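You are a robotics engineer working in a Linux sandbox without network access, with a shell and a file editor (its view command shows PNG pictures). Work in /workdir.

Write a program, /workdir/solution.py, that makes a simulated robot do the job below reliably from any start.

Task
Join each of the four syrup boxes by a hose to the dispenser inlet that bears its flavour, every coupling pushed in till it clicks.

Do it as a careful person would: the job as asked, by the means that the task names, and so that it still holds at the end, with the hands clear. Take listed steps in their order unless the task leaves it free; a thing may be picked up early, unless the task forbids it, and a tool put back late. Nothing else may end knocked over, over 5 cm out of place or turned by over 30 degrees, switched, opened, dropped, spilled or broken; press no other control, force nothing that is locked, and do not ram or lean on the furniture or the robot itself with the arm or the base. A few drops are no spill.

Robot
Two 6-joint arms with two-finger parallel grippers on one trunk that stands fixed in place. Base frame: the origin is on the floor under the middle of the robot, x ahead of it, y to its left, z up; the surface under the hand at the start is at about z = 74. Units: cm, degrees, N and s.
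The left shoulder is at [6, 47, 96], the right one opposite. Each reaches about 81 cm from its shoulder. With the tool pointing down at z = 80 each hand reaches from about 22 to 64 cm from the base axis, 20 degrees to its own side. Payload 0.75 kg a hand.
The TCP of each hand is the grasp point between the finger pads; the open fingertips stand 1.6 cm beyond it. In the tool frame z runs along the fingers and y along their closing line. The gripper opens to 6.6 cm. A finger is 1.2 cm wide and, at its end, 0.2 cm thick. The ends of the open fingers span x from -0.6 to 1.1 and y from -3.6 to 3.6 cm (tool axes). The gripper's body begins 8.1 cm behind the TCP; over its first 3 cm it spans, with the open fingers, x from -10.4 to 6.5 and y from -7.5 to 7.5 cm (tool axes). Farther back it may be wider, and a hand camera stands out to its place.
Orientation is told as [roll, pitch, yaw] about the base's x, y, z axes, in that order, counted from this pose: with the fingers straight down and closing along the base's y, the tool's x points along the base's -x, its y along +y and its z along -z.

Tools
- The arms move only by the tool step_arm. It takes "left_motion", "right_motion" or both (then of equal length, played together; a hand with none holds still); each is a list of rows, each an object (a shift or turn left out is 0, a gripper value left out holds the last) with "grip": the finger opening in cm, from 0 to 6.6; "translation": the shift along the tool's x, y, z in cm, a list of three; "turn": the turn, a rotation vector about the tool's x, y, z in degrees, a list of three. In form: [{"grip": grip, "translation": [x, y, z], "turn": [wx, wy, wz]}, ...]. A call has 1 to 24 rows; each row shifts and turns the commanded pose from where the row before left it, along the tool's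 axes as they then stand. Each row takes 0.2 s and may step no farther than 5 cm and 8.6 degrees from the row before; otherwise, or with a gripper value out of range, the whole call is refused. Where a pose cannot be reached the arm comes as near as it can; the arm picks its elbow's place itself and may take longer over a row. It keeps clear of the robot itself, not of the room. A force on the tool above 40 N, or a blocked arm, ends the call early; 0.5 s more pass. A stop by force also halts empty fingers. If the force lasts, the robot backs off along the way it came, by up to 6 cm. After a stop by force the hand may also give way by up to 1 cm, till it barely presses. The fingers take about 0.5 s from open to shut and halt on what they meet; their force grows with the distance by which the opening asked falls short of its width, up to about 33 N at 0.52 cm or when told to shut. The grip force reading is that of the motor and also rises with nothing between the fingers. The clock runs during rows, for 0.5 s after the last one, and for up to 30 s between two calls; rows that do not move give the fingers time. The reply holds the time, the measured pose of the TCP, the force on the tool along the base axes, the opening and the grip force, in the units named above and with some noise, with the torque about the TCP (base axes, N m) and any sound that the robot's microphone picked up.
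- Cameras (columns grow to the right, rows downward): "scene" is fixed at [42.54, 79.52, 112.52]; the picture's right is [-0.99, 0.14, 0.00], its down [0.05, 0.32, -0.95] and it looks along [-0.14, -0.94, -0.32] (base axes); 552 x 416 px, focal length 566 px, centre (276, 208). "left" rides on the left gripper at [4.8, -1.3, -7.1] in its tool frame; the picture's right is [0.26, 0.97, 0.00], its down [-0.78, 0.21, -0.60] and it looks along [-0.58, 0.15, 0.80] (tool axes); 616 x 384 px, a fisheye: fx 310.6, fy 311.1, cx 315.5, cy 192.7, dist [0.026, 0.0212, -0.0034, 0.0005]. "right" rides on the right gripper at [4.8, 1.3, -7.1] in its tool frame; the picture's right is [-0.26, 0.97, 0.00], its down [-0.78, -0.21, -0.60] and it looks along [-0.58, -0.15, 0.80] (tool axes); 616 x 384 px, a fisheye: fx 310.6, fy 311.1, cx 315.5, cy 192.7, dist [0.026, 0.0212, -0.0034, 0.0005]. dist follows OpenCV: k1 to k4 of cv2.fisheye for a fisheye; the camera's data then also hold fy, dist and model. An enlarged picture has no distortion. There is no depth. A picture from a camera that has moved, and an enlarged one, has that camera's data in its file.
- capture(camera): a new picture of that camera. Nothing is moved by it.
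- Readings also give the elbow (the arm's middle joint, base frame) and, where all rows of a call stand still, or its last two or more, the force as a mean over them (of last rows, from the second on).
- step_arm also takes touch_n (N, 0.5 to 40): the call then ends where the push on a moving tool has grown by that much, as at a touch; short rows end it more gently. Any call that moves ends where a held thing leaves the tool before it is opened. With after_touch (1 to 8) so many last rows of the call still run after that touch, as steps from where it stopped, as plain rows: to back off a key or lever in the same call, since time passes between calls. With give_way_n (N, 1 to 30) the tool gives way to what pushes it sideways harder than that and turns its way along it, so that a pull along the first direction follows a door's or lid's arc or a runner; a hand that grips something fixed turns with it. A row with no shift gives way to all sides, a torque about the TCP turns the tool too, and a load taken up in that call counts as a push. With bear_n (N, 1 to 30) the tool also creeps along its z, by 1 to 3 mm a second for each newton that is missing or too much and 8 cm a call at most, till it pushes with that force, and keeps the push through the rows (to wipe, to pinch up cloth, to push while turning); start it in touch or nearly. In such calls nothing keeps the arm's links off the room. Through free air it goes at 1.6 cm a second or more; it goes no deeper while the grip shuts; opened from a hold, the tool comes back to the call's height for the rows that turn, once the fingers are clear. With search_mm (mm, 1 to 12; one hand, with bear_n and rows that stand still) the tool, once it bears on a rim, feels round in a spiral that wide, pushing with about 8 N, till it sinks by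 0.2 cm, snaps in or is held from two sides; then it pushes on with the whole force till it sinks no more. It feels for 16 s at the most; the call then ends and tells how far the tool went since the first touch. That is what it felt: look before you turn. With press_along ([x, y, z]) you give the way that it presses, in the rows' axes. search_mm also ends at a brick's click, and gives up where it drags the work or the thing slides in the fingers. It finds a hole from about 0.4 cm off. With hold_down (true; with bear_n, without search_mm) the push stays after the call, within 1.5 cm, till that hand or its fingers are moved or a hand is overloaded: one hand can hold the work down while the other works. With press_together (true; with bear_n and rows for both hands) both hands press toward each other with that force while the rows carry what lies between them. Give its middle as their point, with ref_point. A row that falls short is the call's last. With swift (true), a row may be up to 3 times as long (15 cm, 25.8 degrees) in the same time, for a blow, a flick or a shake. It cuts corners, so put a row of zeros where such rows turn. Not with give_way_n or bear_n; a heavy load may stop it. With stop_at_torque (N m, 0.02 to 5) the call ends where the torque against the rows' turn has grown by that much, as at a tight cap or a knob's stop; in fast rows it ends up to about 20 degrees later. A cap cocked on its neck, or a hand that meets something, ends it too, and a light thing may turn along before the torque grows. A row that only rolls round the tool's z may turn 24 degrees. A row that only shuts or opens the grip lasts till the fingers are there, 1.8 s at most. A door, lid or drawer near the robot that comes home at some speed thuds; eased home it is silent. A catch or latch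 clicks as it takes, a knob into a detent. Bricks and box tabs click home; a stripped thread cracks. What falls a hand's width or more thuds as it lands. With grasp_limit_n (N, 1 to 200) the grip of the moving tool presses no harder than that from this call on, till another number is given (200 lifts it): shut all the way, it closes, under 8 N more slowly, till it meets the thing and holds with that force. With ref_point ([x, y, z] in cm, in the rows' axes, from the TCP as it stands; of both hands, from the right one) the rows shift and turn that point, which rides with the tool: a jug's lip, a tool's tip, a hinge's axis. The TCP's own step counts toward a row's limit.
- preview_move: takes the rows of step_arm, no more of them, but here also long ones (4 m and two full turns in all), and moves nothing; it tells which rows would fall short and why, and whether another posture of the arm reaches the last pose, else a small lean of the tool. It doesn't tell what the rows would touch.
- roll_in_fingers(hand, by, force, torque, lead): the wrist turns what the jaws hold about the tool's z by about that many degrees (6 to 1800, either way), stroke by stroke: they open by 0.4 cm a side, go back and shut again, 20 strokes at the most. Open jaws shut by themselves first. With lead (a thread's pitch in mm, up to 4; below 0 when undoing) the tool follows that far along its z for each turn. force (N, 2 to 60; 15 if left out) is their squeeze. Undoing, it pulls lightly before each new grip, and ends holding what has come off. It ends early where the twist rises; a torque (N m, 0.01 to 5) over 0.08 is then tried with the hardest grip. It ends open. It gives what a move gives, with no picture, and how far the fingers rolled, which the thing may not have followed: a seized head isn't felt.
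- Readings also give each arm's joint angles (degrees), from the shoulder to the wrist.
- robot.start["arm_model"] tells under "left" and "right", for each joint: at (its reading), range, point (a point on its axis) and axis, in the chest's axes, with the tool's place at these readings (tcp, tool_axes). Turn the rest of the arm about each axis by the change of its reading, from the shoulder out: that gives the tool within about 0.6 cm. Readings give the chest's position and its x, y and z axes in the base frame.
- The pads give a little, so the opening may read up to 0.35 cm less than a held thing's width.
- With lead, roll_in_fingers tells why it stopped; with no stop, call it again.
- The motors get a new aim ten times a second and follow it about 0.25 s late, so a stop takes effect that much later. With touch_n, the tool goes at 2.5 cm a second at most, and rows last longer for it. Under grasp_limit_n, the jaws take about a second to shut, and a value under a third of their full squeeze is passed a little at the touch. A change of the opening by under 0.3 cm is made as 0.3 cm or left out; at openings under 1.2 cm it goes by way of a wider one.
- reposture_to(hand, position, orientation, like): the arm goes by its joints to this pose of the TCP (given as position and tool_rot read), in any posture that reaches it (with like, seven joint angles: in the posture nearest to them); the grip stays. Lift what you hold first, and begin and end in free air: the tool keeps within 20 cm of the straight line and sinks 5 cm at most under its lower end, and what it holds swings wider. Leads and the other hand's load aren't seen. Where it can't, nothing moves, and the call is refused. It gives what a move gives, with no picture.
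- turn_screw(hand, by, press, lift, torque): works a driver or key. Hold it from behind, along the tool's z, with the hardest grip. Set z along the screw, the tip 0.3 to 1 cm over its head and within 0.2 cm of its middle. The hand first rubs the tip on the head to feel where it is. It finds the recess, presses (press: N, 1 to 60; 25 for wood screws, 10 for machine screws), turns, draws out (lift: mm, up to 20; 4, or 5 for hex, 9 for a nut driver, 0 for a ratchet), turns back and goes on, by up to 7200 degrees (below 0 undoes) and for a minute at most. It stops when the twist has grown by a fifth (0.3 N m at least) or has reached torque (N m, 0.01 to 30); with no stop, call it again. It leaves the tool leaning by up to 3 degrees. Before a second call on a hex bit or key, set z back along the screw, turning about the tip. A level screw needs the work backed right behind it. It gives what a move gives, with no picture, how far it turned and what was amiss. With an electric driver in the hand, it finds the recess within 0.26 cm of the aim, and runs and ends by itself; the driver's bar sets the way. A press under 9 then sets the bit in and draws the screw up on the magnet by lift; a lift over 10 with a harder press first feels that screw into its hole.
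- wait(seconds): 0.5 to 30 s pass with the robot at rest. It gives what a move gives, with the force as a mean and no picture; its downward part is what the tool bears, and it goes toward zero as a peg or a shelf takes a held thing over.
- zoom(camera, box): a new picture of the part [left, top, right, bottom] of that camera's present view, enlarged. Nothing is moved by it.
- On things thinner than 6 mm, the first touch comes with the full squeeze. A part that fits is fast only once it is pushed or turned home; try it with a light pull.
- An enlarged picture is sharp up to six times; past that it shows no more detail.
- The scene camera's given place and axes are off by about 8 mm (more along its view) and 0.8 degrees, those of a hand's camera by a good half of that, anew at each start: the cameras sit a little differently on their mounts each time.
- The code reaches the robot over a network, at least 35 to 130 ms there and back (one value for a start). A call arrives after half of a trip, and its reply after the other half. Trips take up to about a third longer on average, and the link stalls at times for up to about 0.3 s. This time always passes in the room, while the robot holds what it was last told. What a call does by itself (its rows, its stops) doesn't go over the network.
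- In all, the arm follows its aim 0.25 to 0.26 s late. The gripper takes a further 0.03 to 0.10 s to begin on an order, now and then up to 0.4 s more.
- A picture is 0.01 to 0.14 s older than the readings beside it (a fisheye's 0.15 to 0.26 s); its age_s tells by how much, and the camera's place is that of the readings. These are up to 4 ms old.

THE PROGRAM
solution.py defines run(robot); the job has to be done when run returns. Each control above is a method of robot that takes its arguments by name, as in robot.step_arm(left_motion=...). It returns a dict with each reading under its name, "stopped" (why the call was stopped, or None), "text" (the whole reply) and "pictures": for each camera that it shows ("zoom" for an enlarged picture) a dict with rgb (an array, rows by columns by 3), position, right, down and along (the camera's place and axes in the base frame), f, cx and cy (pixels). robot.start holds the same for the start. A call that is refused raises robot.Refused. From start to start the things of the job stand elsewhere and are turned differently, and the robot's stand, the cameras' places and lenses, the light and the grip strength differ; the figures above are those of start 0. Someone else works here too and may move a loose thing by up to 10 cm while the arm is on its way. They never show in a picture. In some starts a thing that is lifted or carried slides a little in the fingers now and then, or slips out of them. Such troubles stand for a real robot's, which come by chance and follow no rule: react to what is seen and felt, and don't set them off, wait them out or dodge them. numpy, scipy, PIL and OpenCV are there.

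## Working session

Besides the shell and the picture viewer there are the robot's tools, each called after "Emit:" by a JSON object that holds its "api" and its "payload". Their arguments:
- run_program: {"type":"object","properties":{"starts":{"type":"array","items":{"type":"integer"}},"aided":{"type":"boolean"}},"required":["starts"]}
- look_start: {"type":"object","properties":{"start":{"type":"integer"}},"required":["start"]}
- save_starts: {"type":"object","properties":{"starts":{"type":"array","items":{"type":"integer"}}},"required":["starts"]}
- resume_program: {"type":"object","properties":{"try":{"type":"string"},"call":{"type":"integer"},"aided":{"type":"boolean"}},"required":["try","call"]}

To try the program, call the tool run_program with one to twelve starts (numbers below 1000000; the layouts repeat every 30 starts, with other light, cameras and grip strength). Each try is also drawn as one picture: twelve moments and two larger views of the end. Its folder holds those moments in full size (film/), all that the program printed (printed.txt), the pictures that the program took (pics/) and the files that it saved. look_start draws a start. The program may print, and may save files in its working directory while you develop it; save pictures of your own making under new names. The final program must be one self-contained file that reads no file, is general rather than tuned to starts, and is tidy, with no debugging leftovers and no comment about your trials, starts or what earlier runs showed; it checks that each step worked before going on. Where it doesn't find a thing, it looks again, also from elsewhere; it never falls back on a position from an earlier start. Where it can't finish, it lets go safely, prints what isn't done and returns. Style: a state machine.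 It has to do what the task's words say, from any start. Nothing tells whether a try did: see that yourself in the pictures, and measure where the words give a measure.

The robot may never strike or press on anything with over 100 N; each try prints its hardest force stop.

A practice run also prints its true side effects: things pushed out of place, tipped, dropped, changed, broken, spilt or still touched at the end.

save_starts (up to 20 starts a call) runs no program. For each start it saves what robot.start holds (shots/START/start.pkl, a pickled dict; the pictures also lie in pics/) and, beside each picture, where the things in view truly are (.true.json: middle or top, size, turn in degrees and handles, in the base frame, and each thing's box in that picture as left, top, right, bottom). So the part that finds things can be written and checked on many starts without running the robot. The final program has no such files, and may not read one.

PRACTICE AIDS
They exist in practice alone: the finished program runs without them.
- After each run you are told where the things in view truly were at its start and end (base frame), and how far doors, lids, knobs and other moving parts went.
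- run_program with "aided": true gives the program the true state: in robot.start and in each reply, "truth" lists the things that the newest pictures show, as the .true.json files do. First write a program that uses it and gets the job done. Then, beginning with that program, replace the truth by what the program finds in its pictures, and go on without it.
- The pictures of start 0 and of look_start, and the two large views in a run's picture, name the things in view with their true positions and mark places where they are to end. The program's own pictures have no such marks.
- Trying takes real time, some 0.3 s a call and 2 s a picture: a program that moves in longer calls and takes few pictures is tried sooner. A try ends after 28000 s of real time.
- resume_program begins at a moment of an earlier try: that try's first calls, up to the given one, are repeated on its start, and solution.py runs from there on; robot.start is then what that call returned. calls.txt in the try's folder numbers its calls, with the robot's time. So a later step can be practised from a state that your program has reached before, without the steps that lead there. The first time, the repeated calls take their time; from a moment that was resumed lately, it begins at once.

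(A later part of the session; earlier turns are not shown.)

Emit:
{"api": "run_program", "payload": {"starts": [3,4,9,12,14,16,20,21,22,23,27,10], "aided": true}}

```text
start 3: the program ran to its end; ended at 543 s after 381 calls; force stops 0; side effects: none; picture: runs/037_start3/film.png
truly, at the start (base frame, cm): syrup hose middle [31.1, 27.1, 75.0]; hose coupling middle [29.2, 11.9, 75.0], turned -171.0 degrees; hose coupling middle [35.4, 11.8, 74.9], turned -166.0 degrees; syrup hose middle [38.1, 25.9, 75.4]; hose coupling middle [49.8, 15.9, 74.9], turned 44.0 degrees; hose coupling middle [53.1, 20.9, 75.0], turned 53.0 degrees; syrup hose middle [46.1, -28.8, 74.5]; hose coupling middle [33.9, -18.2, 74.9], turned -144.0 degrees; hose coupling middle [39.0, -14.3, 74.9], turned -143.0 degrees; syrup hose middle [52.0, -28.3, 77.9]; hose coupling middle [45.8, -14.8, 74.9], turned 15.0 degrees; hose coupling middle [52.0, -13.1, 74.9], turned 13.0 degrees; drip mat middle [44.1, -3.4, 74.2], turned -88.0 degrees; grape syrup box middle [66.3, 14.1, 79.7], turned -90.0 degrees; mint syrup box middle [67.1, -23.7, 79.7], turned -89.0 degrees; syrup dispenser middle [67.9, -5.0, 89.0], turned -90.0 degrees
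truly, at the end (base frame, cm): syrup hose middle [25.5, 12.1, 66.6]; hose coupling middle [22.2, 11.3, 51.0], turned -15.0 degrees; hose coupling middle [23.9, 14.5, 51.6], turned 16.0 degrees; syrup hose middle [40.0, 11.6, 77.3]; hose coupling middle [52.8, 28.5, 78.2], turned 107.0 degrees; hose coupling middle [54.8, -2.4, 78.2], turned 87.0 degrees; syrup hose middle [46.1, -28.8, 74.5]; hose coupling middle [33.9, -18.2, 74.9], turned -144.0 degrees; hose coupling middle [39.0, -14.3, 74.9], turned -143.0 degrees; syrup hose middle [52.0, -28.3, 77.9]; hose coupling middle [45.8, -14.8, 74.9], turned 15.0 degrees; hose coupling middle [52.0, -13.1, 74.9], turned 13.0 degrees; peach syrup box middle [65.3, -40.5, 79.7], turned -96.0 degrees; lemon syrup box middle [65.1, 32.7, 79.7], turned -72.0 degrees
rounds 100 setbacks 8 plugged 2
Not done: no coupling has clicked into the grape box.
Not done: no coupling has clicked into the grape inlet.
Not done: no coupling has clicked into the mint box.
Not done: no coupling has clicked into the mint inlet.
Not done: no coupling has clicked into the peach box.
Not done: no coupling has clicked into the peach inlet.

start 4: the program ran to its end; ended at 1092 s after 754 calls; force stops 1, the hardest at 40 N; side effects: none; picture: runs/037_start4/film.png
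truly, at the start (base frame, cm): syrup hose middle [37.0, 37.4, 74.7]; hose coupling middle [27.8, 24.1, 74.9], turned 156.0 degrees; hose coupling middle [33.7, 21.6, 74.9], turned 159.0 degrees; syrup hose middle [42.8, 32.5, 74.7]; hose coupling middle [42.3, 16.0, 74.9], turned 7.0 degrees; hose coupling middle [49.8, 18.0, 74.9], turned 13.0 degrees; syrup hose middle [27.2, -15.2, 74.5]; hose coupling middle [26.3, 0.9, 74.9], turned 171.0 degrees; hose coupling middle [32.7, 0.0, 74.9], turned 170.0 degrees; syrup hose middle [38.0, -20.6, 74.5]; hose coupling middle [38.0, -4.4, 74.9], turned 168.0 degrees; hose coupling middle [44.2, -5.7, 74.9], turned 167.0 degrees; grape syrup box middle [60.7, 29.6, 79.7], turned -91.0 degrees; lemon syrup box middle [62.9, 43.5, 79.7], turned -90.0 degrees; drip mat middle [39.5, 9.8, 74.2], turned -91.0 degrees; syrup dispenser middle [62.9, 10.0, 89.0], turned -90.0 degrees
truly, at the end (base frame, cm): syrup hose middle [33.8, 21.0, 76.7]; hose coupling middle [48.1, 10.6, 78.2], turned -89.0 degrees; hose coupling middle [47.2, 35.8, 78.2], turned -41.0 degrees; syrup hose middle [24.9, 29.6, 69.4]; hose coupling middle [21.9, 25.6, 48.0], turned -68.0 degrees; hose coupling middle [29.7, 50.4, 74.9], turned -2.0 degrees; syrup hose middle [36.8, -10.8, 76.5]; hose coupling middle [49.5, -24.1, 78.2], turned 76.0 degrees; hose coupling middle [48.7, 0.5, 78.2], turned 82.0 degrees; syrup hose middle [34.7, 0.2, 76.5]; hose coupling middle [48.0, 15.5, 78.2], turned 92.0 degrees; hose coupling middle [49.9, -10.0, 78.2], turned 87.0 degrees; lemon syrup box middle [55.8, 45.6, 79.7], turned -41.0 degrees; grape syrup box middle [60.6, 29.4, 79.7], turned -90.0 degrees; peach syrup box middle [62.4, -25.6, 79.7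], turned -97.0 degrees; drip mat middle [39.1, 9.2, 74.2], turned -90.0 degrees
rounds 100 setbacks 8 plugged 5
Not done: no coupling has clicked into the lemon box.
Not done: no coupling has clicked into the grape box.
Not done: no coupling has clicked into the grape inlet.

start 9: the program ran to its end; ended at 781 s after 621 calls; force stops 0; side effects: none; picture: runs/037_start9/film.png
truly, at the start (base frame, cm): syrup hose middle [28.7, 26.2, 74.5]; hose coupling middle [28.5, 10.1, 74.9], turned -171.0 degrees; hose coupling middle [34.8, 11.2, 74.9], turned -173.0 degrees; syrup hose middle [40.7, 27.3, 74.5]; hose coupling middle [39.5, 11.2, 74.9], turned -174.0 degrees; hose coupling middle [45.9, 12.0, 74.9], turned -176.0 degrees; syrup hose middle [38.5, -35.6, 74.6]; hose coupling middle [38.3, -19.8, 75.0], turned -121.0 degrees; hose coupling middle [44.2, -20.2, 75.0], turned -114.0 degrees; syrup hose middle [41.0, -25.5, 74.6]; hose coupling middle [31.8, -12.2, 74.9], turned -155.0 degrees; hose coupling middle [37.8, -9.7, 74.9], turned -159.0 degrees; drip mat middle [41.3, 1.4, 74.2], turned -87.0 degrees; grape syrup box middle [61.1, 20.1, 79.7], turned -87.0 degrees; mint syrup box middle [61.1, -20.2, 79.7], turned -89.0 degrees; syrup dispenser middle [62.9, 0.0, 89.0], turned -90.0 degrees
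truly, at the end (base frame, cm): syrup hose middle [36.2, 16.7, 77.1]; hose coupling middle [49.9, 2.5, 78.2], turned -93.0 degrees; hose coupling middle [50.0, 33.5, 78.2], turned -90.0 degrees; syrup hose middle [35.9, 8.5, 76.7]; hose coupling middle [48.0, 19.4, 78.2], turned 98.0 degrees; hose coupling middle [49.9, -2.4, 78.2], turned 78.0 degrees; syrup hose middle [37.6, -6.7, 76.2]; hose coupling middle [49.9, 7.4, 78.1], turned 160.0 degrees; hose coupling middle [48.0, -20.5, 78.2], turned -92.0 degrees; syrup hose middle [36.0, -17.5, 76.3]; hose coupling middle [49.9, -7.5, 78.2], turned 86.0 degrees; hose coupling middle [49.2, -34.2, 78.2], turned 18.0 degrees; peach syrup box middle [62.2, -35.1, 79.7], turned -94.0 degrees; lemon syrup box middle [63.0, 33.5, 79.7], turned -90.0 degrees
rounds 13 setbacks 2 plugged 8

start 12: the program ran to its end; ended at 1315 s after 975 calls; force stops 0; side effects: none; picture: runs/037_start12/film.png
truly, at the start (base frame, cm): syrup hose middle [33.2, 24.8, 74.5]; hose coupling middle [32.4, 8.7, 74.9], turned -173.0 degrees; hose coupling middle [38.7, 9.7, 74.9], turned -175.0 degrees; syrup hose middle [48.1, 27.7, 74.5]; hose coupling middle [46.3, 11.7, 74.9], turned -176.0 degrees; hose coupling middle [52.7, 12.2, 74.9], turned -178.0 degrees; syrup hose middle [37.1, -29.6, 74.5]; hose coupling middle [31.8, -14.3, 74.9], turned -174.0 degrees; hose coupling middle [38.0, -13.5, 74.9], turned 160.0 degrees; syrup hose middle [43.9, -32.4, 74.8]; hose coupling middle [45.4, -16.5, 74.9], turned 167.0 degrees; hose coupling middle [48.7, -17.3, 74.9], turned 173.0 degrees; drip mat middle [44.4, -0.5, 74.2], turned -85.0 degrees; grape syrup box middle [67.5, 19.4, 79.7], turned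 -94.0 degrees; mint syrup box middle [66.6, -19.5, 79.7], turned -92.0 degrees; lemon syrup box middle [63.9, 33.4, 79.7], turned -89.0 degrees
truly, at the end (base frame, cm): syrup hose middle [32.1, 24.4, 74.5]; hose coupling middle [29.7, 7.6, 74.9], turned -176.0 degrees; hose coupling middle [39.3, 10.0, 74.9], turned -169.0 degrees; syrup hose middle [48.1, 27.7, 74.5]; hose coupling middle [46.3, 11.7, 74.9], turned -176.0 degrees; hose coupling middle [52.7, 12.2, 74.9], turned -178.0 degrees; syrup hose middle [37.4, -10.8, 75.8]; hose coupling middle [53.5, -19.0, 78.2], turned -91.0 degrees; hose coupling middle [35.9, 8.2, 74.9], turned 10.0 degrees; syrup hose middle [40.1, -19.7, 76.1]; hose coupling middle [54.9, -7.5, 78.2], turned 89.0 degrees; hose coupling middle [54.0, -33.8, 78.2], turned 82.0 degrees; lemon syrup box middle [63.9, 33.4, 79.7], turned -89.0 degrees
rounds 29 setbacks 2 plugged 3
Not done: no coupling has clicked into the lemon box.
Not done: no coupling has clicked into the lemon inlet.
Not done: no coupling has clicked into the grape box.
Not done: no coupling has clicked into the grape inlet.
Not done: no coupling has clicked into the mint inlet.

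start 14: the program ran to its end; ended at 952 s after 732 calls; force stops 0; side effects: none; picture: runs/037_start14/film.png
truly, at the start (base frame, cm): syrup hose middle [32.7, 28.3, 74.8]; hose coupling middle [28.6, 13.7, 74.9], turned 180.0 degrees; hose coupling middle [34.1, 11.5, 75.0], turned -151.0 degrees; syrup hose middle [37.8, 24.6, 74.5]; hose coupling middle [41.7, 8.9, 74.9], turned 24.0 degrees; hose coupling middle [47.4, 11.7, 74.9], turned -156.0 degrees; syrup hose middle [33.8, -31.3, 74.7]; hose coupling middle [27.4, -16.8, 74.9], turned 13.0 degrees; hose coupling middle [32.9, -15.0, 74.9], turned 13.0 degrees; syrup hose middle [41.8, -29.2, 74.5]; hose coupling middle [40.1, -13.2, 74.9], turned 177.0 degrees; hose coupling middle [46.4, -13.7, 74.9], turned 173.0 degrees; drip mat middle [40.3, -1.2, 74.2], turned -90.0 degrees; grape syrup box middle [62.9, 20.0, 79.7], turned -90.0 degrees; syrup dispenser middle [62.9, 0.0, 89.0], turned -90.0 degrees; lemon syrup box middle [61.6, 33.0, 79.7], turned -92.0 degrees
truly, at the end (base frame, cm): syrup hose middle [35.8, 16.0, 76.6]; hose coupling middle [50.0, 2.5, 78.2], turned -93.0 degrees; hose coupling middle [48.6, 33.4, 78.2], turned -103.0 degrees; syrup hose middle [35.4, 10.5, 76.2]; hose coupling middle [49.9, -2.5, 78.2], turned 94.0 degrees; hose coupling middle [49.9, 20.1, 78.2], turned 90.0 degrees; syrup hose middle [34.4, -19.6, 76.1]; hose coupling middle [49.9, -7.5, 78.2], turned -89.0 degrees; hose coupling middle [47.6, -33.8, 78.2], turned -93.0 degrees; syrup hose middle [35.7, -6.6, 75.7]; hose coupling middle [50.0, 7.5, 78.2], turned 84.0 degrees; hose coupling middle [49.5, -20.7, 78.2], turned 63.0 degrees; peach syrup box middle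 [60.7, -34.7, 79.7], turned -94.0 degrees; lemon syrup box middle [61.6, 33.0, 79.7], turned -92.0 degrees
rounds 17 setbacks 3 plugged 8

start 16: the program ran to its end; ended at 633 s after 428 calls; force stops 0; side effects: none; picture: runs/037_start16/film.png
truly, at the start (base frame, cm): syrup hose middle [40.8, 33.4, 74.7]; hose coupling middle [34.3, 18.5, 74.9], turned 167.0 degrees; hose coupling middle [40.0, 17.4, 74.9], turned 167.0 degrees; syrup hose middle [47.1, 34.1, 74.6]; hose coupling middle [47.0, 17.9, 74.9], turned 8.0 degrees; hose coupling middle [53.1, 19.3, 74.9], turned 12.0 degrees; syrup hose middle [39.4, -25.8, 74.6]; hose coupling middle [33.2, -10.8, 74.9], turned 11.0 degrees; hose coupling middle [39.5, -9.8, 74.9], turned 13.0 degrees; syrup hose middle [46.1, -23.8, 74.7]; hose coupling middle [45.4, -8.1, 74.9], turned 171.0 degrees; hose coupling middle [50.8, -8.2, 74.9], turned 172.0 degrees; drip mat middle [42.8, 4.1, 74.2], turned -97.0 degrees; mint syrup box middle [65.4, -15.2, 79.7], turned -88.0 degrees; syrup dispenser middle [67.9, 5.0, 89.0], turned -90.0 degrees
truly, at the end (base frame, cm): syrup hose middle [40.8, 33.4, 74.7]; hose coupling middle [34.3, 18.5, 74.9], turned 167.0 degrees; hose coupling middle [40.0, 17.4, 74.9], turned 167.0 degrees; syrup hose middle [47.1, 34.1, 74.6]; hose coupling middle [47.0, 17.9, 74.9], turned 8.0 degrees; hose coupling middle [53.1, 19.3, 74.9], turned 12.0 degrees; syrup hose middle [35.5, -0.1, 76.0]; hose coupling middle [54.9, -2.5, 78.2], turned -89.0 degrees; hose coupling middle [39.2, -15.1, 78.2], turned -130.0 degrees; syrup hose middle [30.2, -5.7, 74.9]; hose coupling middle [36.2, -20.0, 74.9], turned -50.0 degrees; hose coupling middle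 [33.8, -20.9, 75.2], turned 74.0 degrees; peach syrup box middle [49.1, -23.9, 79.7], turned -132.0 degrees; lemon syrup box middle [65.9, 42.6, 79.7], turned -63.0 degrees
rounds 100 setbacks 8 plugged 1
Not done: no coupling has clicked into the lemon box.
Not done: no coupling has clicked into the lemon inlet.
Not done: no coupling has clicked into the grape box.
Not done: no coupling has clicked into the grape inlet.
Not done: no coupling has clicked into the mint box.
Not done: no coupling has clicked into the mint inlet.
Not done: no coupling has clicked into the peach box.

start 20: the program ran to its end; ended at 777 s after 636 calls; force stops 1, the hardest at 40 N; side effects: none; picture: runs/037_start20/film.png
truly, at the start (base frame, cm): syrup hose middle [29.5, 35.6, 75.0]; hose coupling middle [28.2, 20.6, 74.9], turned 3.0 degrees; hose coupling middle [32.1, 19.2, 75.0], turned -34.0 degrees; syrup hose middle [31.6, 34.0, 74.7]; hose coupling middle [38.7, 20.2, 74.9], turned 39.0 degrees; hose coupling middle [42.3, 22.0, 74.9], turned 31.0 degrees; syrup hose middle [33.2, -26.1, 74.5]; hose coupling middle [29.3, -10.5, 74.9], turned -178.0 degrees; hose coupling middle [35.7, -10.2, 74.9], turned -179.0 degrees; syrup hose middle [44.8, -22.0, 74.5]; hose coupling middle [41.1, -6.3, 74.9], turned -179.0 degrees; hose coupling middle [47.5, -6.1, 74.9], turned -180.0 degrees; drip mat middle [38.5, 4.7, 74.2], turned -82.0 degrees; mint syrup box middle [62.9, -15.0, 79.7], turned -90.0 degrees; peach syrup box middle [61.3, -31.4, 79.7], turned -104.0 degrees; syrup dispenser middle [62.9, 5.0, 89.0], turned -90.0 degrees
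truly, at the end (base frame, cm): syrup hose middle [35.8, 21.9, 76.3]; hose coupling middle [49.7, 6.8, 78.2], turned -103.0 degrees; hose coupling middle [49.2, 38.8, 78.2], turned 108.0 degrees; syrup hose middle [34.4, 10.8, 76.1]; hose coupling middle [49.7, 1.8, 78.2], turned 94.0 degrees; hose coupling middle [49.4, 19.5, 78.1], turned 119.0 degrees; syrup hose middle [34.6, -14.6, 76.2]; hose coupling middle [49.8, -3.3, 78.2], turned -88.0 degrees; hose coupling middle [48.7, -28.2, 78.2], turned -96.0 degrees; syrup hose middle [35.4, -1.6, 75.9]; hose coupling middle [49.6, 11.7, 78.2], turned 88.0 degrees; hose coupling middle [49.9, -15.0, 78.2], turned 86.0 degrees; lemon syrup box middle [61.8, 42.1, 79.7], turned -76.0 degrees; peach syrup box middle [61.3, -31.4, 79.7], turned -104.0 degrees; grape syrup box middle [61.8, 24.4, 79.7], turned -69.0 degrees
rounds 14 setbacks 3 plugged 8

start 21: the program ran to its end; ended at 1335 s after 1024 calls; force stops 0; side effects: none; picture: runs/037_start21/film.png
truly, at the start (base frame, cm): syrup hose middle [33.4, 19.6, 74.5]; hose coupling middle [27.0, 4.8, 74.9], turned 167.0 degrees; hose coupling middle [33.3, 3.5, 74.9], turned 165.0 degrees; syrup hose middle [44.0, 20.4, 74.5]; hose coupling middle [39.3, 4.9, 74.9], turned 173.0 degrees; hose coupling middle [45.6, 4.3, 74.9], turned 171.0 degrees; syrup hose middle [35.7, -39.9, 74.7]; hose coupling middle [28.5, -26.2, 74.9], turned 16.0 degrees; hose coupling middle [30.4, -24.7, 74.9], turned -24.0 degrees; syrup hose middle [41.6, -36.4, 74.7]; hose coupling middle [38.5, -20.6, 74.9], turned 0.0 degrees; hose coupling middle [44.8, -20.7, 74.9], turned -1.0 degrees; drip mat middle [40.8, -6.8, 74.2], turned -91.0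 degrees; mint syrup box middle [61.6, -23.8, 79.7], turned -90.0 degrees; grape syrup box middle [62.8, 14.2, 79.7], turned -92.0 degrees; peach syrup box middle [60.3, -41.3, 79.7], turned -106.0 degrees
truly, at the end (base frame, cm): syrup hose middle [36.7, 12.3, 77.2]; hose coupling middle [49.9, 28.4, 78.2], turned 93.0 degrees; hose coupling middle [49.9, -2.5, 78.2], turned 91.0 degrees; syrup hose middle [32.4, 11.2, 75.4]; hose coupling middle [33.1, -9.3, 74.9], turned -170.0 degrees; hose coupling middle [49.7, 14.7, 78.2], turned 105.0 degrees; syrup hose middle [35.7, -39.9, 74.7]; hose coupling middle [28.5, -26.2, 74.9], turned 16.0 degrees; hose coupling middle [30.4, -24.7, 74.9], turned -24.0 degrees; syrup hose middle [41.6, -36.4, 74.7]; hose coupling middle [38.5, -20.6, 74.9], turned 0.0 degrees; hose coupling middle [44.8, -20.7, 74.9], turned -1.0 degrees; peach syrup box middle [60.3, -41.3, 79.7], turned -106.0 degrees; lemon syrup box middle [62.9, 28.5, 79.7], turned -90.0 degrees; mint syrup box middle [61.6, -23.8, 79.7], turned -90.0 degrees
rounds 29 setbacks 2 plugged 3
Not done: no coupling has clicked into the grape inlet.
Not done: no coupling has clicked into the mint box.
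Not done: no coupling has clicked into the mint inlet.
Not done: no coupling has clicked into the peach box.
Not done: no coupling has clicked into the peach inlet.

start 22: the program ran to its end; ended at 932 s after 705 calls; force stops 0; side effects: none; picture: runs/037_start22/film.png
truly, at the start (base frame, cm): syrup hose middle [40.3, 31.7, 74.5]; hose coupling middle [32.7, 17.4, 74.9], turned 162.0 degrees; hose coupling middle [38.8, 15.6, 74.9], turned 160.0 degrees; syrup hose middle [50.8, 29.9, 74.5]; hose coupling middle [45.5, 14.7, 74.9], turned 171.0 degrees; hose coupling middle [51.9, 13.8, 74.9], turned 169.0 degrees; syrup hose middle [44.3, -35.4, 74.7]; hose coupling middle [40.6, -19.7, 74.9], turned 2.0 degrees; hose coupling middle [46.9, -19.5, 74.9], turned 2.0 degrees; syrup hose middle [46.9, -27.1, 74.5]; hose coupling middle [44.0, -11.2, 74.9], turned 177.0 degrees; hose coupling middle [50.4, -11.4, 74.9], turned 178.0 degrees; drip mat middle [45.2, -0.9, 74.2], turned -84.0 degrees; mint syrup box middle [65.9, -19.6, 79.7], turned -92.0 degrees; grape syrup box middle [67.9, 20.0, 79.7], turned -90.0 degrees; lemon syrup box middle [67.2, 34.8, 79.7], turned -83.0 degrees
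truly, at the end (base frame, cm): syrup hose middle [40.7, 16.5, 76.7]; hose coupling middle [54.9, 2.5, 78.2], turned -92.0 degrees; hose coupling middle [54.3, 33.2, 78.2], turned 102.0 degrees; syrup hose middle [42.0, 9.8, 76.7]; hose coupling middle [54.9, 20.0, 78.2], turned 96.0 degrees; hose coupling middle [54.9, -2.5, 78.2], turned -92.0 degrees; syrup hose middle [38.3, -19.1, 76.3]; hose coupling middle [54.8, -7.5, 78.2], turned -86.0 degrees; hose coupling middle [50.9, -32.6, 78.2], turned -87.0 degrees; syrup hose middle [39.6, -5.2, 75.8]; hose coupling middle [54.9, 7.5, 78.2], turned -84.0 degrees; hose coupling middle [52.8, -19.2, 78.2], turned 85.0 degrees; peach syrup box middle [64.0, -33.1, 79.7], turned -92.0 degrees
rounds 15 setbacks 2 plugged 8

start 23: the program ran to its end; ended at 924 s after 602 calls; force stops 0; side effects: sl hose3 a on the floor; sl hose3 b on the floor; picture: runs/037_start23/film.png
truly, at the start (base frame, cm): syrup hose middle [35.4, 34.8, 74.5]; hose coupling middle [33.8, 18.8, 74.9], turned -176.0 degrees; hose coupling middle [40.2, 19.4, 74.9], turned -178.0 degrees; syrup hose middle [50.6, 35.3, 74.5]; hose coupling middle [44.8, 20.3, 74.9], turned 169.0 degrees; hose coupling middle [51.1, 19.2, 74.9], turned 167.0 degrees; syrup hose middle [37.2, -23.0, 74.8]; hose coupling middle [30.4, -8.5, 74.9], turned 8.0 degrees; hose coupling middle [37.7, -6.5, 75.0], turned -108.0 degrees; syrup hose middle [39.1, -20.0, 74.8]; hose coupling middle [43.7, -4.7, 74.9], turned -26.0 degrees; hose coupling middle [48.7, -7.1, 74.9], turned -25.0 degrees; drip mat middle [42.7, 6.2, 74.2], turned -87.0 degrees; grape syrup box middle [67.9, 25.0, 79.7], turned -90.0 degrees; mint syrup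 box middle [67.9, -15.0, 79.7], turned -90.0 degrees; syrup dispenser middle [67.9, 5.0, 89.0], turned -90.0 degrees
truly, at the end (base frame, cm): syrup hose middle [35.4, 34.8, 74.5]; hose coupling middle [33.8, 18.8, 74.9], turned -176.0 degrees; hose coupling middle [40.2, 19.4, 74.9], turned -178.0 degrees; syrup hose middle [50.6, 35.3, 74.5]; hose coupling middle [44.8, 20.3, 74.9], turned 169.0 degrees; hose coupling middle [51.1, 19.2, 74.9], turned 167.0 degrees; syrup hose middle [12.5, -44.3, 0.6]; hose coupling middle [24.6, -33.7, 0.9], turned 155.0 degrees; hose coupling middle [20.2, -30.1, 0.9], turned 152.0 degrees; syrup hose middle [33.4, -19.2, 67.7]; hose coupling middle [30.8, -16.9, 43.7], turned -122.0 degrees; hose coupling middle [51.6, -28.1, 78.2], turned -89.0 degrees
rounds 100 setbacks 8 plugged 1
Not done: no coupling has clicked into the lemon box.
Not done: no coupling has clicked into the lemon inlet.
Not done: no coupling has clicked into the grape box.
Not done: no coupling has clicked into the grape inlet.
Not done: no coupling has clicked into the mint box.
Not done: no coupling has clicked into the mint inlet.
Not done: no coupling has clicked into the peach inlet.

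start 27: the program ran to its end; ended at 928 s after 744 calls; force stops 0; side effects: none; picture: runs/037_start27/film.png
truly, at the start (base frame, cm): syrup hose middle [37.4, 38.1, 74.7]; hose coupling middle [28.0, 24.6, 74.9], turned 154.0 degrees; hose coupling middle [34.0, 22.7, 74.9], turned -34.0 degrees; syrup hose middle [45.3, 40.3, 74.7]; hose coupling middle [38.9, 25.7, 74.9], turned -10.0 degrees; hose coupling middle [45.1, 23.9, 74.9], turned -10.0 degrees; syrup hose middle [34.2, -18.7, 74.5]; hose coupling middle [29.0, -3.5, 74.9], turned -173.0 degrees; hose coupling middle [34.8, -2.6, 74.9], turned -175.0 degrees; syrup hose middle [46.8, -18.9, 74.5]; hose coupling middle [41.8, -3.5, 74.9], turned -171.0 degrees; hose coupling middle [48.0, -2.9, 74.9], turned 4.0 degrees; lemon syrup box middle [60.6, 44.0, 79.7], turned -89.0 degrees; grape syrup box middle [61.5, 30.3, 79.7], turned -87.0 degrees; drip mat middle [38.7, 9.6, 74.2], turned -97.0 degrees; syrup dispenser middle [62.9, 10.0, 89.0], turned -90.0 degrees
truly, at the end (base frame, cm): syrup hose middle [35.0, 27.5, 76.4]; hose coupling middle [49.9, 12.5, 78.2], turned 113.0 degrees; hose coupling middle [47.6, 43.7, 78.2], turned -132.0 degrees; syrup hose middle [34.2, 18.4, 76.3]; hose coupling middle [49.9, 7.5, 78.2], turned 91.0 degrees; hose coupling middle [48.4, 29.7, 78.2], turned 95.0 degrees; syrup hose middle [36.2, -7.1, 76.7]; hose coupling middle [49.9, 2.6, 78.1], turned 86.0 degrees; hose coupling middle [49.9, -23.5, 78.2], turned 83.0 degrees; syrup hose middle [38.0, 2.3, 76.6]; hose coupling middle [49.5, -10.9, 78.2], turned -88.0 degrees; hose coupling middle [49.8, 17.4, 78.2], turned 47.0 degrees; lemon syrup box middle [60.6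, 44.0, 79.7], turned -89.0 degrees; grape syrup box middle [61.5, 30.3, 79.7], turned -87.0 degrees
rounds 17 setbacks 2 plugged 8

start 10: the program ran to its end; ended at 995 s after 750 calls; force stops 0; side effects: sl hose4 is still touched; picture: runs/037_start10/film.png
truly, at the start (base frame, cm): syrup hose middle [23.5, 16.7, 74.5]; hose coupling middle [21.3, 0.8, 74.9], turned -178.0 degrees; hose coupling middle [27.6, 1.1, 74.9], turned -180.0 degrees; syrup hose middle [37.2, 19.4, 74.5]; hose coupling middle [34.0, 3.6, 74.9], turned 179.0 degrees; hose coupling middle [40.4, 3.6, 74.9], turned 177.0 degrees; syrup hose middle [25.1, -42.8, 74.7]; hose coupling middle [22.8, -26.5, 74.9], turned -2.0 degrees; hose coupling middle [29.4, -27.7, 74.9], turned -1.0 degrees; syrup hose middle [32.8, -36.8, 74.7]; hose coupling middle [33.5, -21.0, 74.9], turned -18.0 degrees; hose coupling middle [39.9, -21.9, 74.9], turned 164.0 degrees; drip mat middle [35.6, -10.0, 74.2], turned -91.0 degrees; mint syrup box middle [57.9, -30.0, 79.7], turned -90.0 degrees; grape syrup box middle [56.7, 10.2, 79.7], turned -91.0 degrees; syrup dispenser middle [57.9, -10.0, 89.0], turned -90.0 degrees
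truly, at the end (base frame, cm): syrup hose middle [31.6, -0.8, 76.6]; hose coupling middle [43.9, 10.6, 78.2], turned -92.0 degrees; hose coupling middle [44.9, -12.4, 78.2], turned -95.0 degrees; syrup hose middle [30.1, 6.9, 76.0]; hose coupling middle [44.8, -7.5, 78.2], turned 90.0 degrees; hose coupling middle [42.6, 23.6, 78.2], turned 94.0 degrees; syrup hose middle [31.5, -30.1, 77.0]; hose coupling middle [44.9, -43.4, 78.2], turned -91.0 degrees; hose coupling middle [44.8, -17.6, 78.1], turned 69.0 degrees; syrup hose middle [26.5, -24.9, 76.9]; hose coupling middle [40.1, -26.5, 75.2], turned 105.0 degrees; hose coupling middle [39.2, -25.1, 78.2], turned 76.0 degrees; mint syrup box middle [52.0, -27.9, 79.7], turned -102.0 degrees; peach syrup box middle [57.9, -43.5, 79.7], turned -90.0 degrees; lemon syrup box middle [55.6, 23.7, 79.7], turned -90.0 degrees; drip mat middle [35.6, -9.9, 74.2], turned -90.0 degrees
rounds 100 setbacks 8 plugged 7
Not done: no coupling has clicked into the mint inlet.
```

```bash
cd /workdir && ls runs | tail -20 && python3 dev/sum.py 037 2>&1 | head -220
```

```text
030_start19
030_start2
031_start10
032_start1
033_start10
034_start1
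035_start1
036_start4
037_start10
037_start12
037_start14
037_start16
037_start20
037_start21
037_start22
037_start23
037_start27
037_start3
037_start4
037_start9
== 037_start10
 | lb m6 L OK | li m8 L OK | gb m4 L OK | gi m13 L shift !!go_to_coupling coupling does not lie open wh #63 | gi m16 L TUG#64 | gi m16 L shift p4.1 !!pick stopped in row 7 (left hand): held thin #73 | gi m13 L shift p2.2 | gi m36 R p2.9 OK | pb m2 R !!pick stopped in row 7 (right hand): held thi #106 | pb m2 R OK | pi m9 R OK | mb m5 R p3.9 OK | mi m2 R p3.9 WRONG#165 !!go_to_coupling coupling does not lie open wh #169 | mi m1 R TUG#170 | mi m1 R TUG#175 !!pick fingers do not hold what they should #179 !!mi m6 choose no coupling can grasped #180 | mi m0 R WRONG#181 !!go_to_coupling coupling does not lie open wh #185 | mi m1 R TUG#186 !!pick fingers do not hold what they should #190 || PAIRS ['grb gri', 'leb lei', 'lo mib', 'peb pei'] #194
== 037_start12
 | pb m2 R OK | pi m17 R OK(13,16) | mb m2 R !!go_to_coupling coupling does not lie open wh #51 | mb m3 R TUG#52 | mb m4 R WRONG#57 !!go_to_coupling coupling does not lie open wh #61 | mb m2 R TUG#62 | mb m11 R OK | mi m20 R shift | mi m32 R shift | mi m29 R shift | mi m25 R shift | mi m26 R shift | mi m22 R shift p4.1 | mi m27 R shift | mi m27 R shift | mi m25 R shift | mi m27 R shift | mi m27 R shift p4.1 | mi m25 R shift | mi m28 R shift | mi m27 R shift | mi m28 R shift | mi m25 R shift | mi m24 R shift p4.1 | mi m26 R shift | mi m28 R shift | mi m26 R shift || PAIRS ['lo lo', 'lo mib', 'peb pei'] #189
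== 037_start14
 | pb m1 R OK | pi m27 R OK | mb m5 R OK | mi m5 R shift !!go_to_coupling coupling does not lie open wh #70 | mi m6 R TUG#71 | mi m5 R shift p4.1 !!pick coupling does not lie open where it was #81 | mi m5 R TUG#82 | mi m25 R shift | mi m35 L OK | lb m2 L OK | li m11 L !!go_to_coupling coupling does not lie open wh #132 | li m12 L TUG#133 | li m30 L OK | gb m5 L OK | gi m25 L OK || PAIRS ['grb gri', 'leb lei', 'mib mii', 'peb pei'] #209
== 037_start16
 | pb m3 R OK | pi m4 R OK | mb m11 R TUG#42 !!draw_free stopped in row 21 (right hand): ar #46 || EMPTY {('peach', 'box')} #47 | pb m6 R WRONG#48 !!go_to_coupling coupling does not lie open wh #52 !!m1 choose it not clear which coupling ends hose #53 | pb m4 R TUG#54 ? | pb m10 R !!go_to_coupling coupling does not lie open wh #63 | pb m14 R TUG#64 !!pick fingers do not hold what they should #68 | pb m13 R TUG#69 !!pick fingers do not hold what they should #73 | pb m10 R TUG#74 | pb m14 R p3.9 !!go_to_coupling coupling does not lie open wh #83 | pb m12 R TUG#84 !!pick fingers do not hold what they should #88 || PAIRS ['lo lo', 'peb pei'] #92
== 037_start20
 | pb m5 R OK | pi m25 R OK | mb m6 R OK | mi m11 L p2.9 OK | lb m0 L OK !!m2 choose it not clear which coupling ends hose #101 | li m4 L OK | gb m3 L OK | gi m2 L !!carry stopped in row 7 (left hand): force on #143 | gi m22 L !!pick finger has come down on something #148 | gi m24 L TUG#149 | gi m4 L p3.9 OK || PAIRS ['grb gri', 'leb lei', 'mib mii', 'peb pei'] #177
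== 037_start21
 | lb m2 L OK | li m15 L OK | gb m7 L OK | gi m18 L shift p2.2 !!pick coupling does not lie open where it was #69 | gi m18 L TUG#70 | gi m24 L shift | gi m34 L shift | gi m34 L shift | gi m29 L shift | gi m29 L shift | gi m32 L shift | gi m33 L shift | gi m29 L shift | gi m30 L shift | gi m30 L shift | gi m31 L shift | gi m31 L shift | gi m30 L shift | gi m31 L shift | gi m29 L shift | gi m29 L shift !!release pose out of reach #154 | gi m29 L shift | gi m31 L shift | gi m29 L shift | gi m28 L shift | gi m29 L shift | gi m31 L shift || PAIRS ['grb lo', 'leb lei', 'lo lo'] #188
== 037_start22
 | pb m2 R OK | pi m22 R OK | mb m6 R OK | mi m12 R shift !!go_to_coupling coupling does not lie open wh #71 | mi m12 R TUG#72 | mi m21 R shift !!pick stopped in row 7 (right hand): held thi #81 | mi m23 R shift p2.2 | mi m44 L OK | lb m0 L OK | li m26 L p3.9 OK | gb m2 L OK | gi m20 L shift | gi m25 R OK || PAIRS ['grb gri', 'leb lei', 'mib mii', 'peb pei'] #199
== 037_start23
 | pb m4 R OK !!m2 choose it not clear which coupling ends hose #21 | pi m2 R shift ? | pi m17 R TUG#27 | pi m17 R TUG#32 | pi m17 R TUG#37 | pi m16 R TUG#42 | pi m17 R TUG#47 | pi m16 R TUG#52 | pi m16 R TUG#57 | pi m16 R TUG#62 | pi m16 R TUG#67 | pi m16 R TUG#72 | pi m15 R TUG#77 !!go_to_coupling hoses no longer lie as they d #79 | pi m15 R TUG#80 | pi m12 R TUG#85 !!go_to_coupling hoses no longer lie as they d #87 | pi m11 R TUG#88 !!go_to_coupling hose does not lie where it wa #91 | pi m14 R TUG#92 !!go_to_coupling hoses no longer lie as they d #94 | pi m15 R TUG#95 !!go_to_coupling hoses no longer lie as they d #97 | pi m15 R TUG#98 !!go_to_coupling hoses no longer lie as they d #100 | pi m13 R TUG#101 !!go_to_coupling hose does not lie where it wa #104 || PAIRS ['lo lo', 'lo peb'] #108
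== 037_start27
 | pb m4 R OK | pi m28 R OK | mb m4 R OK | mi m24 R shift | mi m41 R shift | mi m36 R shift | mi m38 R shift | mi m35 L OK | lb m0 L OK !!m2 choose it not clear which coupling ends hose #123 | li m5 L OK | gb m4 L OK | gi m18 L TUG#167 !!pick fingers do not hold what they should #171 | gi m25 L TUG#172 | gi m22 L OK || PAIRS ['grb gri', 'leb lei', 'mib mii', 'peb pei'] #203
== 037_start3
 | lb m4 L OK | li m7 L shift | li m38 R OK | gb m3 R shift p3.3b WRONG#63 LOW !!go_to_coupling coupling does not lie open wh #67 !!gb m2 choose no coupling can grasped #68 | gb m13 L TUG#69 !!pick fingers do not hold what they should #73 | gb m3 R shift p2.2b WRONG#74 LOW !!go_to_coupling coupling does not lie open wh #78 | gb m6 L TUG#79 !!pick fingers do not hold what they should #83 | gb m0 R shift WRONG#84 LOW !!go_to_coupling coupling does not lie open wh #88 !!gb m3 choose no coupling can grasped #89 | gb m10 L p3.9 WRONG#90 LOW !!go_to_coupling coupling does not lie open wh #94 || PAIRS ['leb lei', 'leb mii', 'lo lo'] #98
== 037_start4
 | pb m2 R OK | pi m14 R OK | mb m7 R OK | mi m8 R shift p2.2 !!put_down stopped in row 3 (right hand): forc #70 | mi m14 R shift | mi m42 L OK | lb m2 L OK | li m14 L OK | gb m1 L WRONG#139 !!go_to_coupling coupling does not lie open wh #143 | gb m6 L TUG#144 !!pick pose out of reach #148 | gb m0 L TUG#149 | gb m2 L !!pick finger has come down on something #158 || EMPTY {('lemon', 'box')} #159 !!m2 choose it not clear which coupling ends hose #160 | lb m0 L shift ? p4.1 !!go_to_coupling coupling does not lie open wh #165 | lb m0 L shift ? p2.2 WRONG#166 | lb m0 L WRONG#172 !!carry socket not seen #184 | lb m17 L WRONG#185 !!carry socket not seen #196 || PAIRS ['grb lei', 'lo lo', 'mib mii', 'peb pei'] #200
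== 037_start9
 | pb m2 R OK | pi m16 R OK | mb m11 R OK | mi m15 R shift | mi m29 L OK | lb m4 L OK | li m20 L OK | gb m4 L OK | gi m23 L !!pick finger has come down on something #157 | gi m24 L p3.9 !!pick finger has come down on something #162 | gi m24 L p2.9 OK || PAIRS ['grb gri', 'leb lei', 'mib mii', 'peb pei'] #188
```

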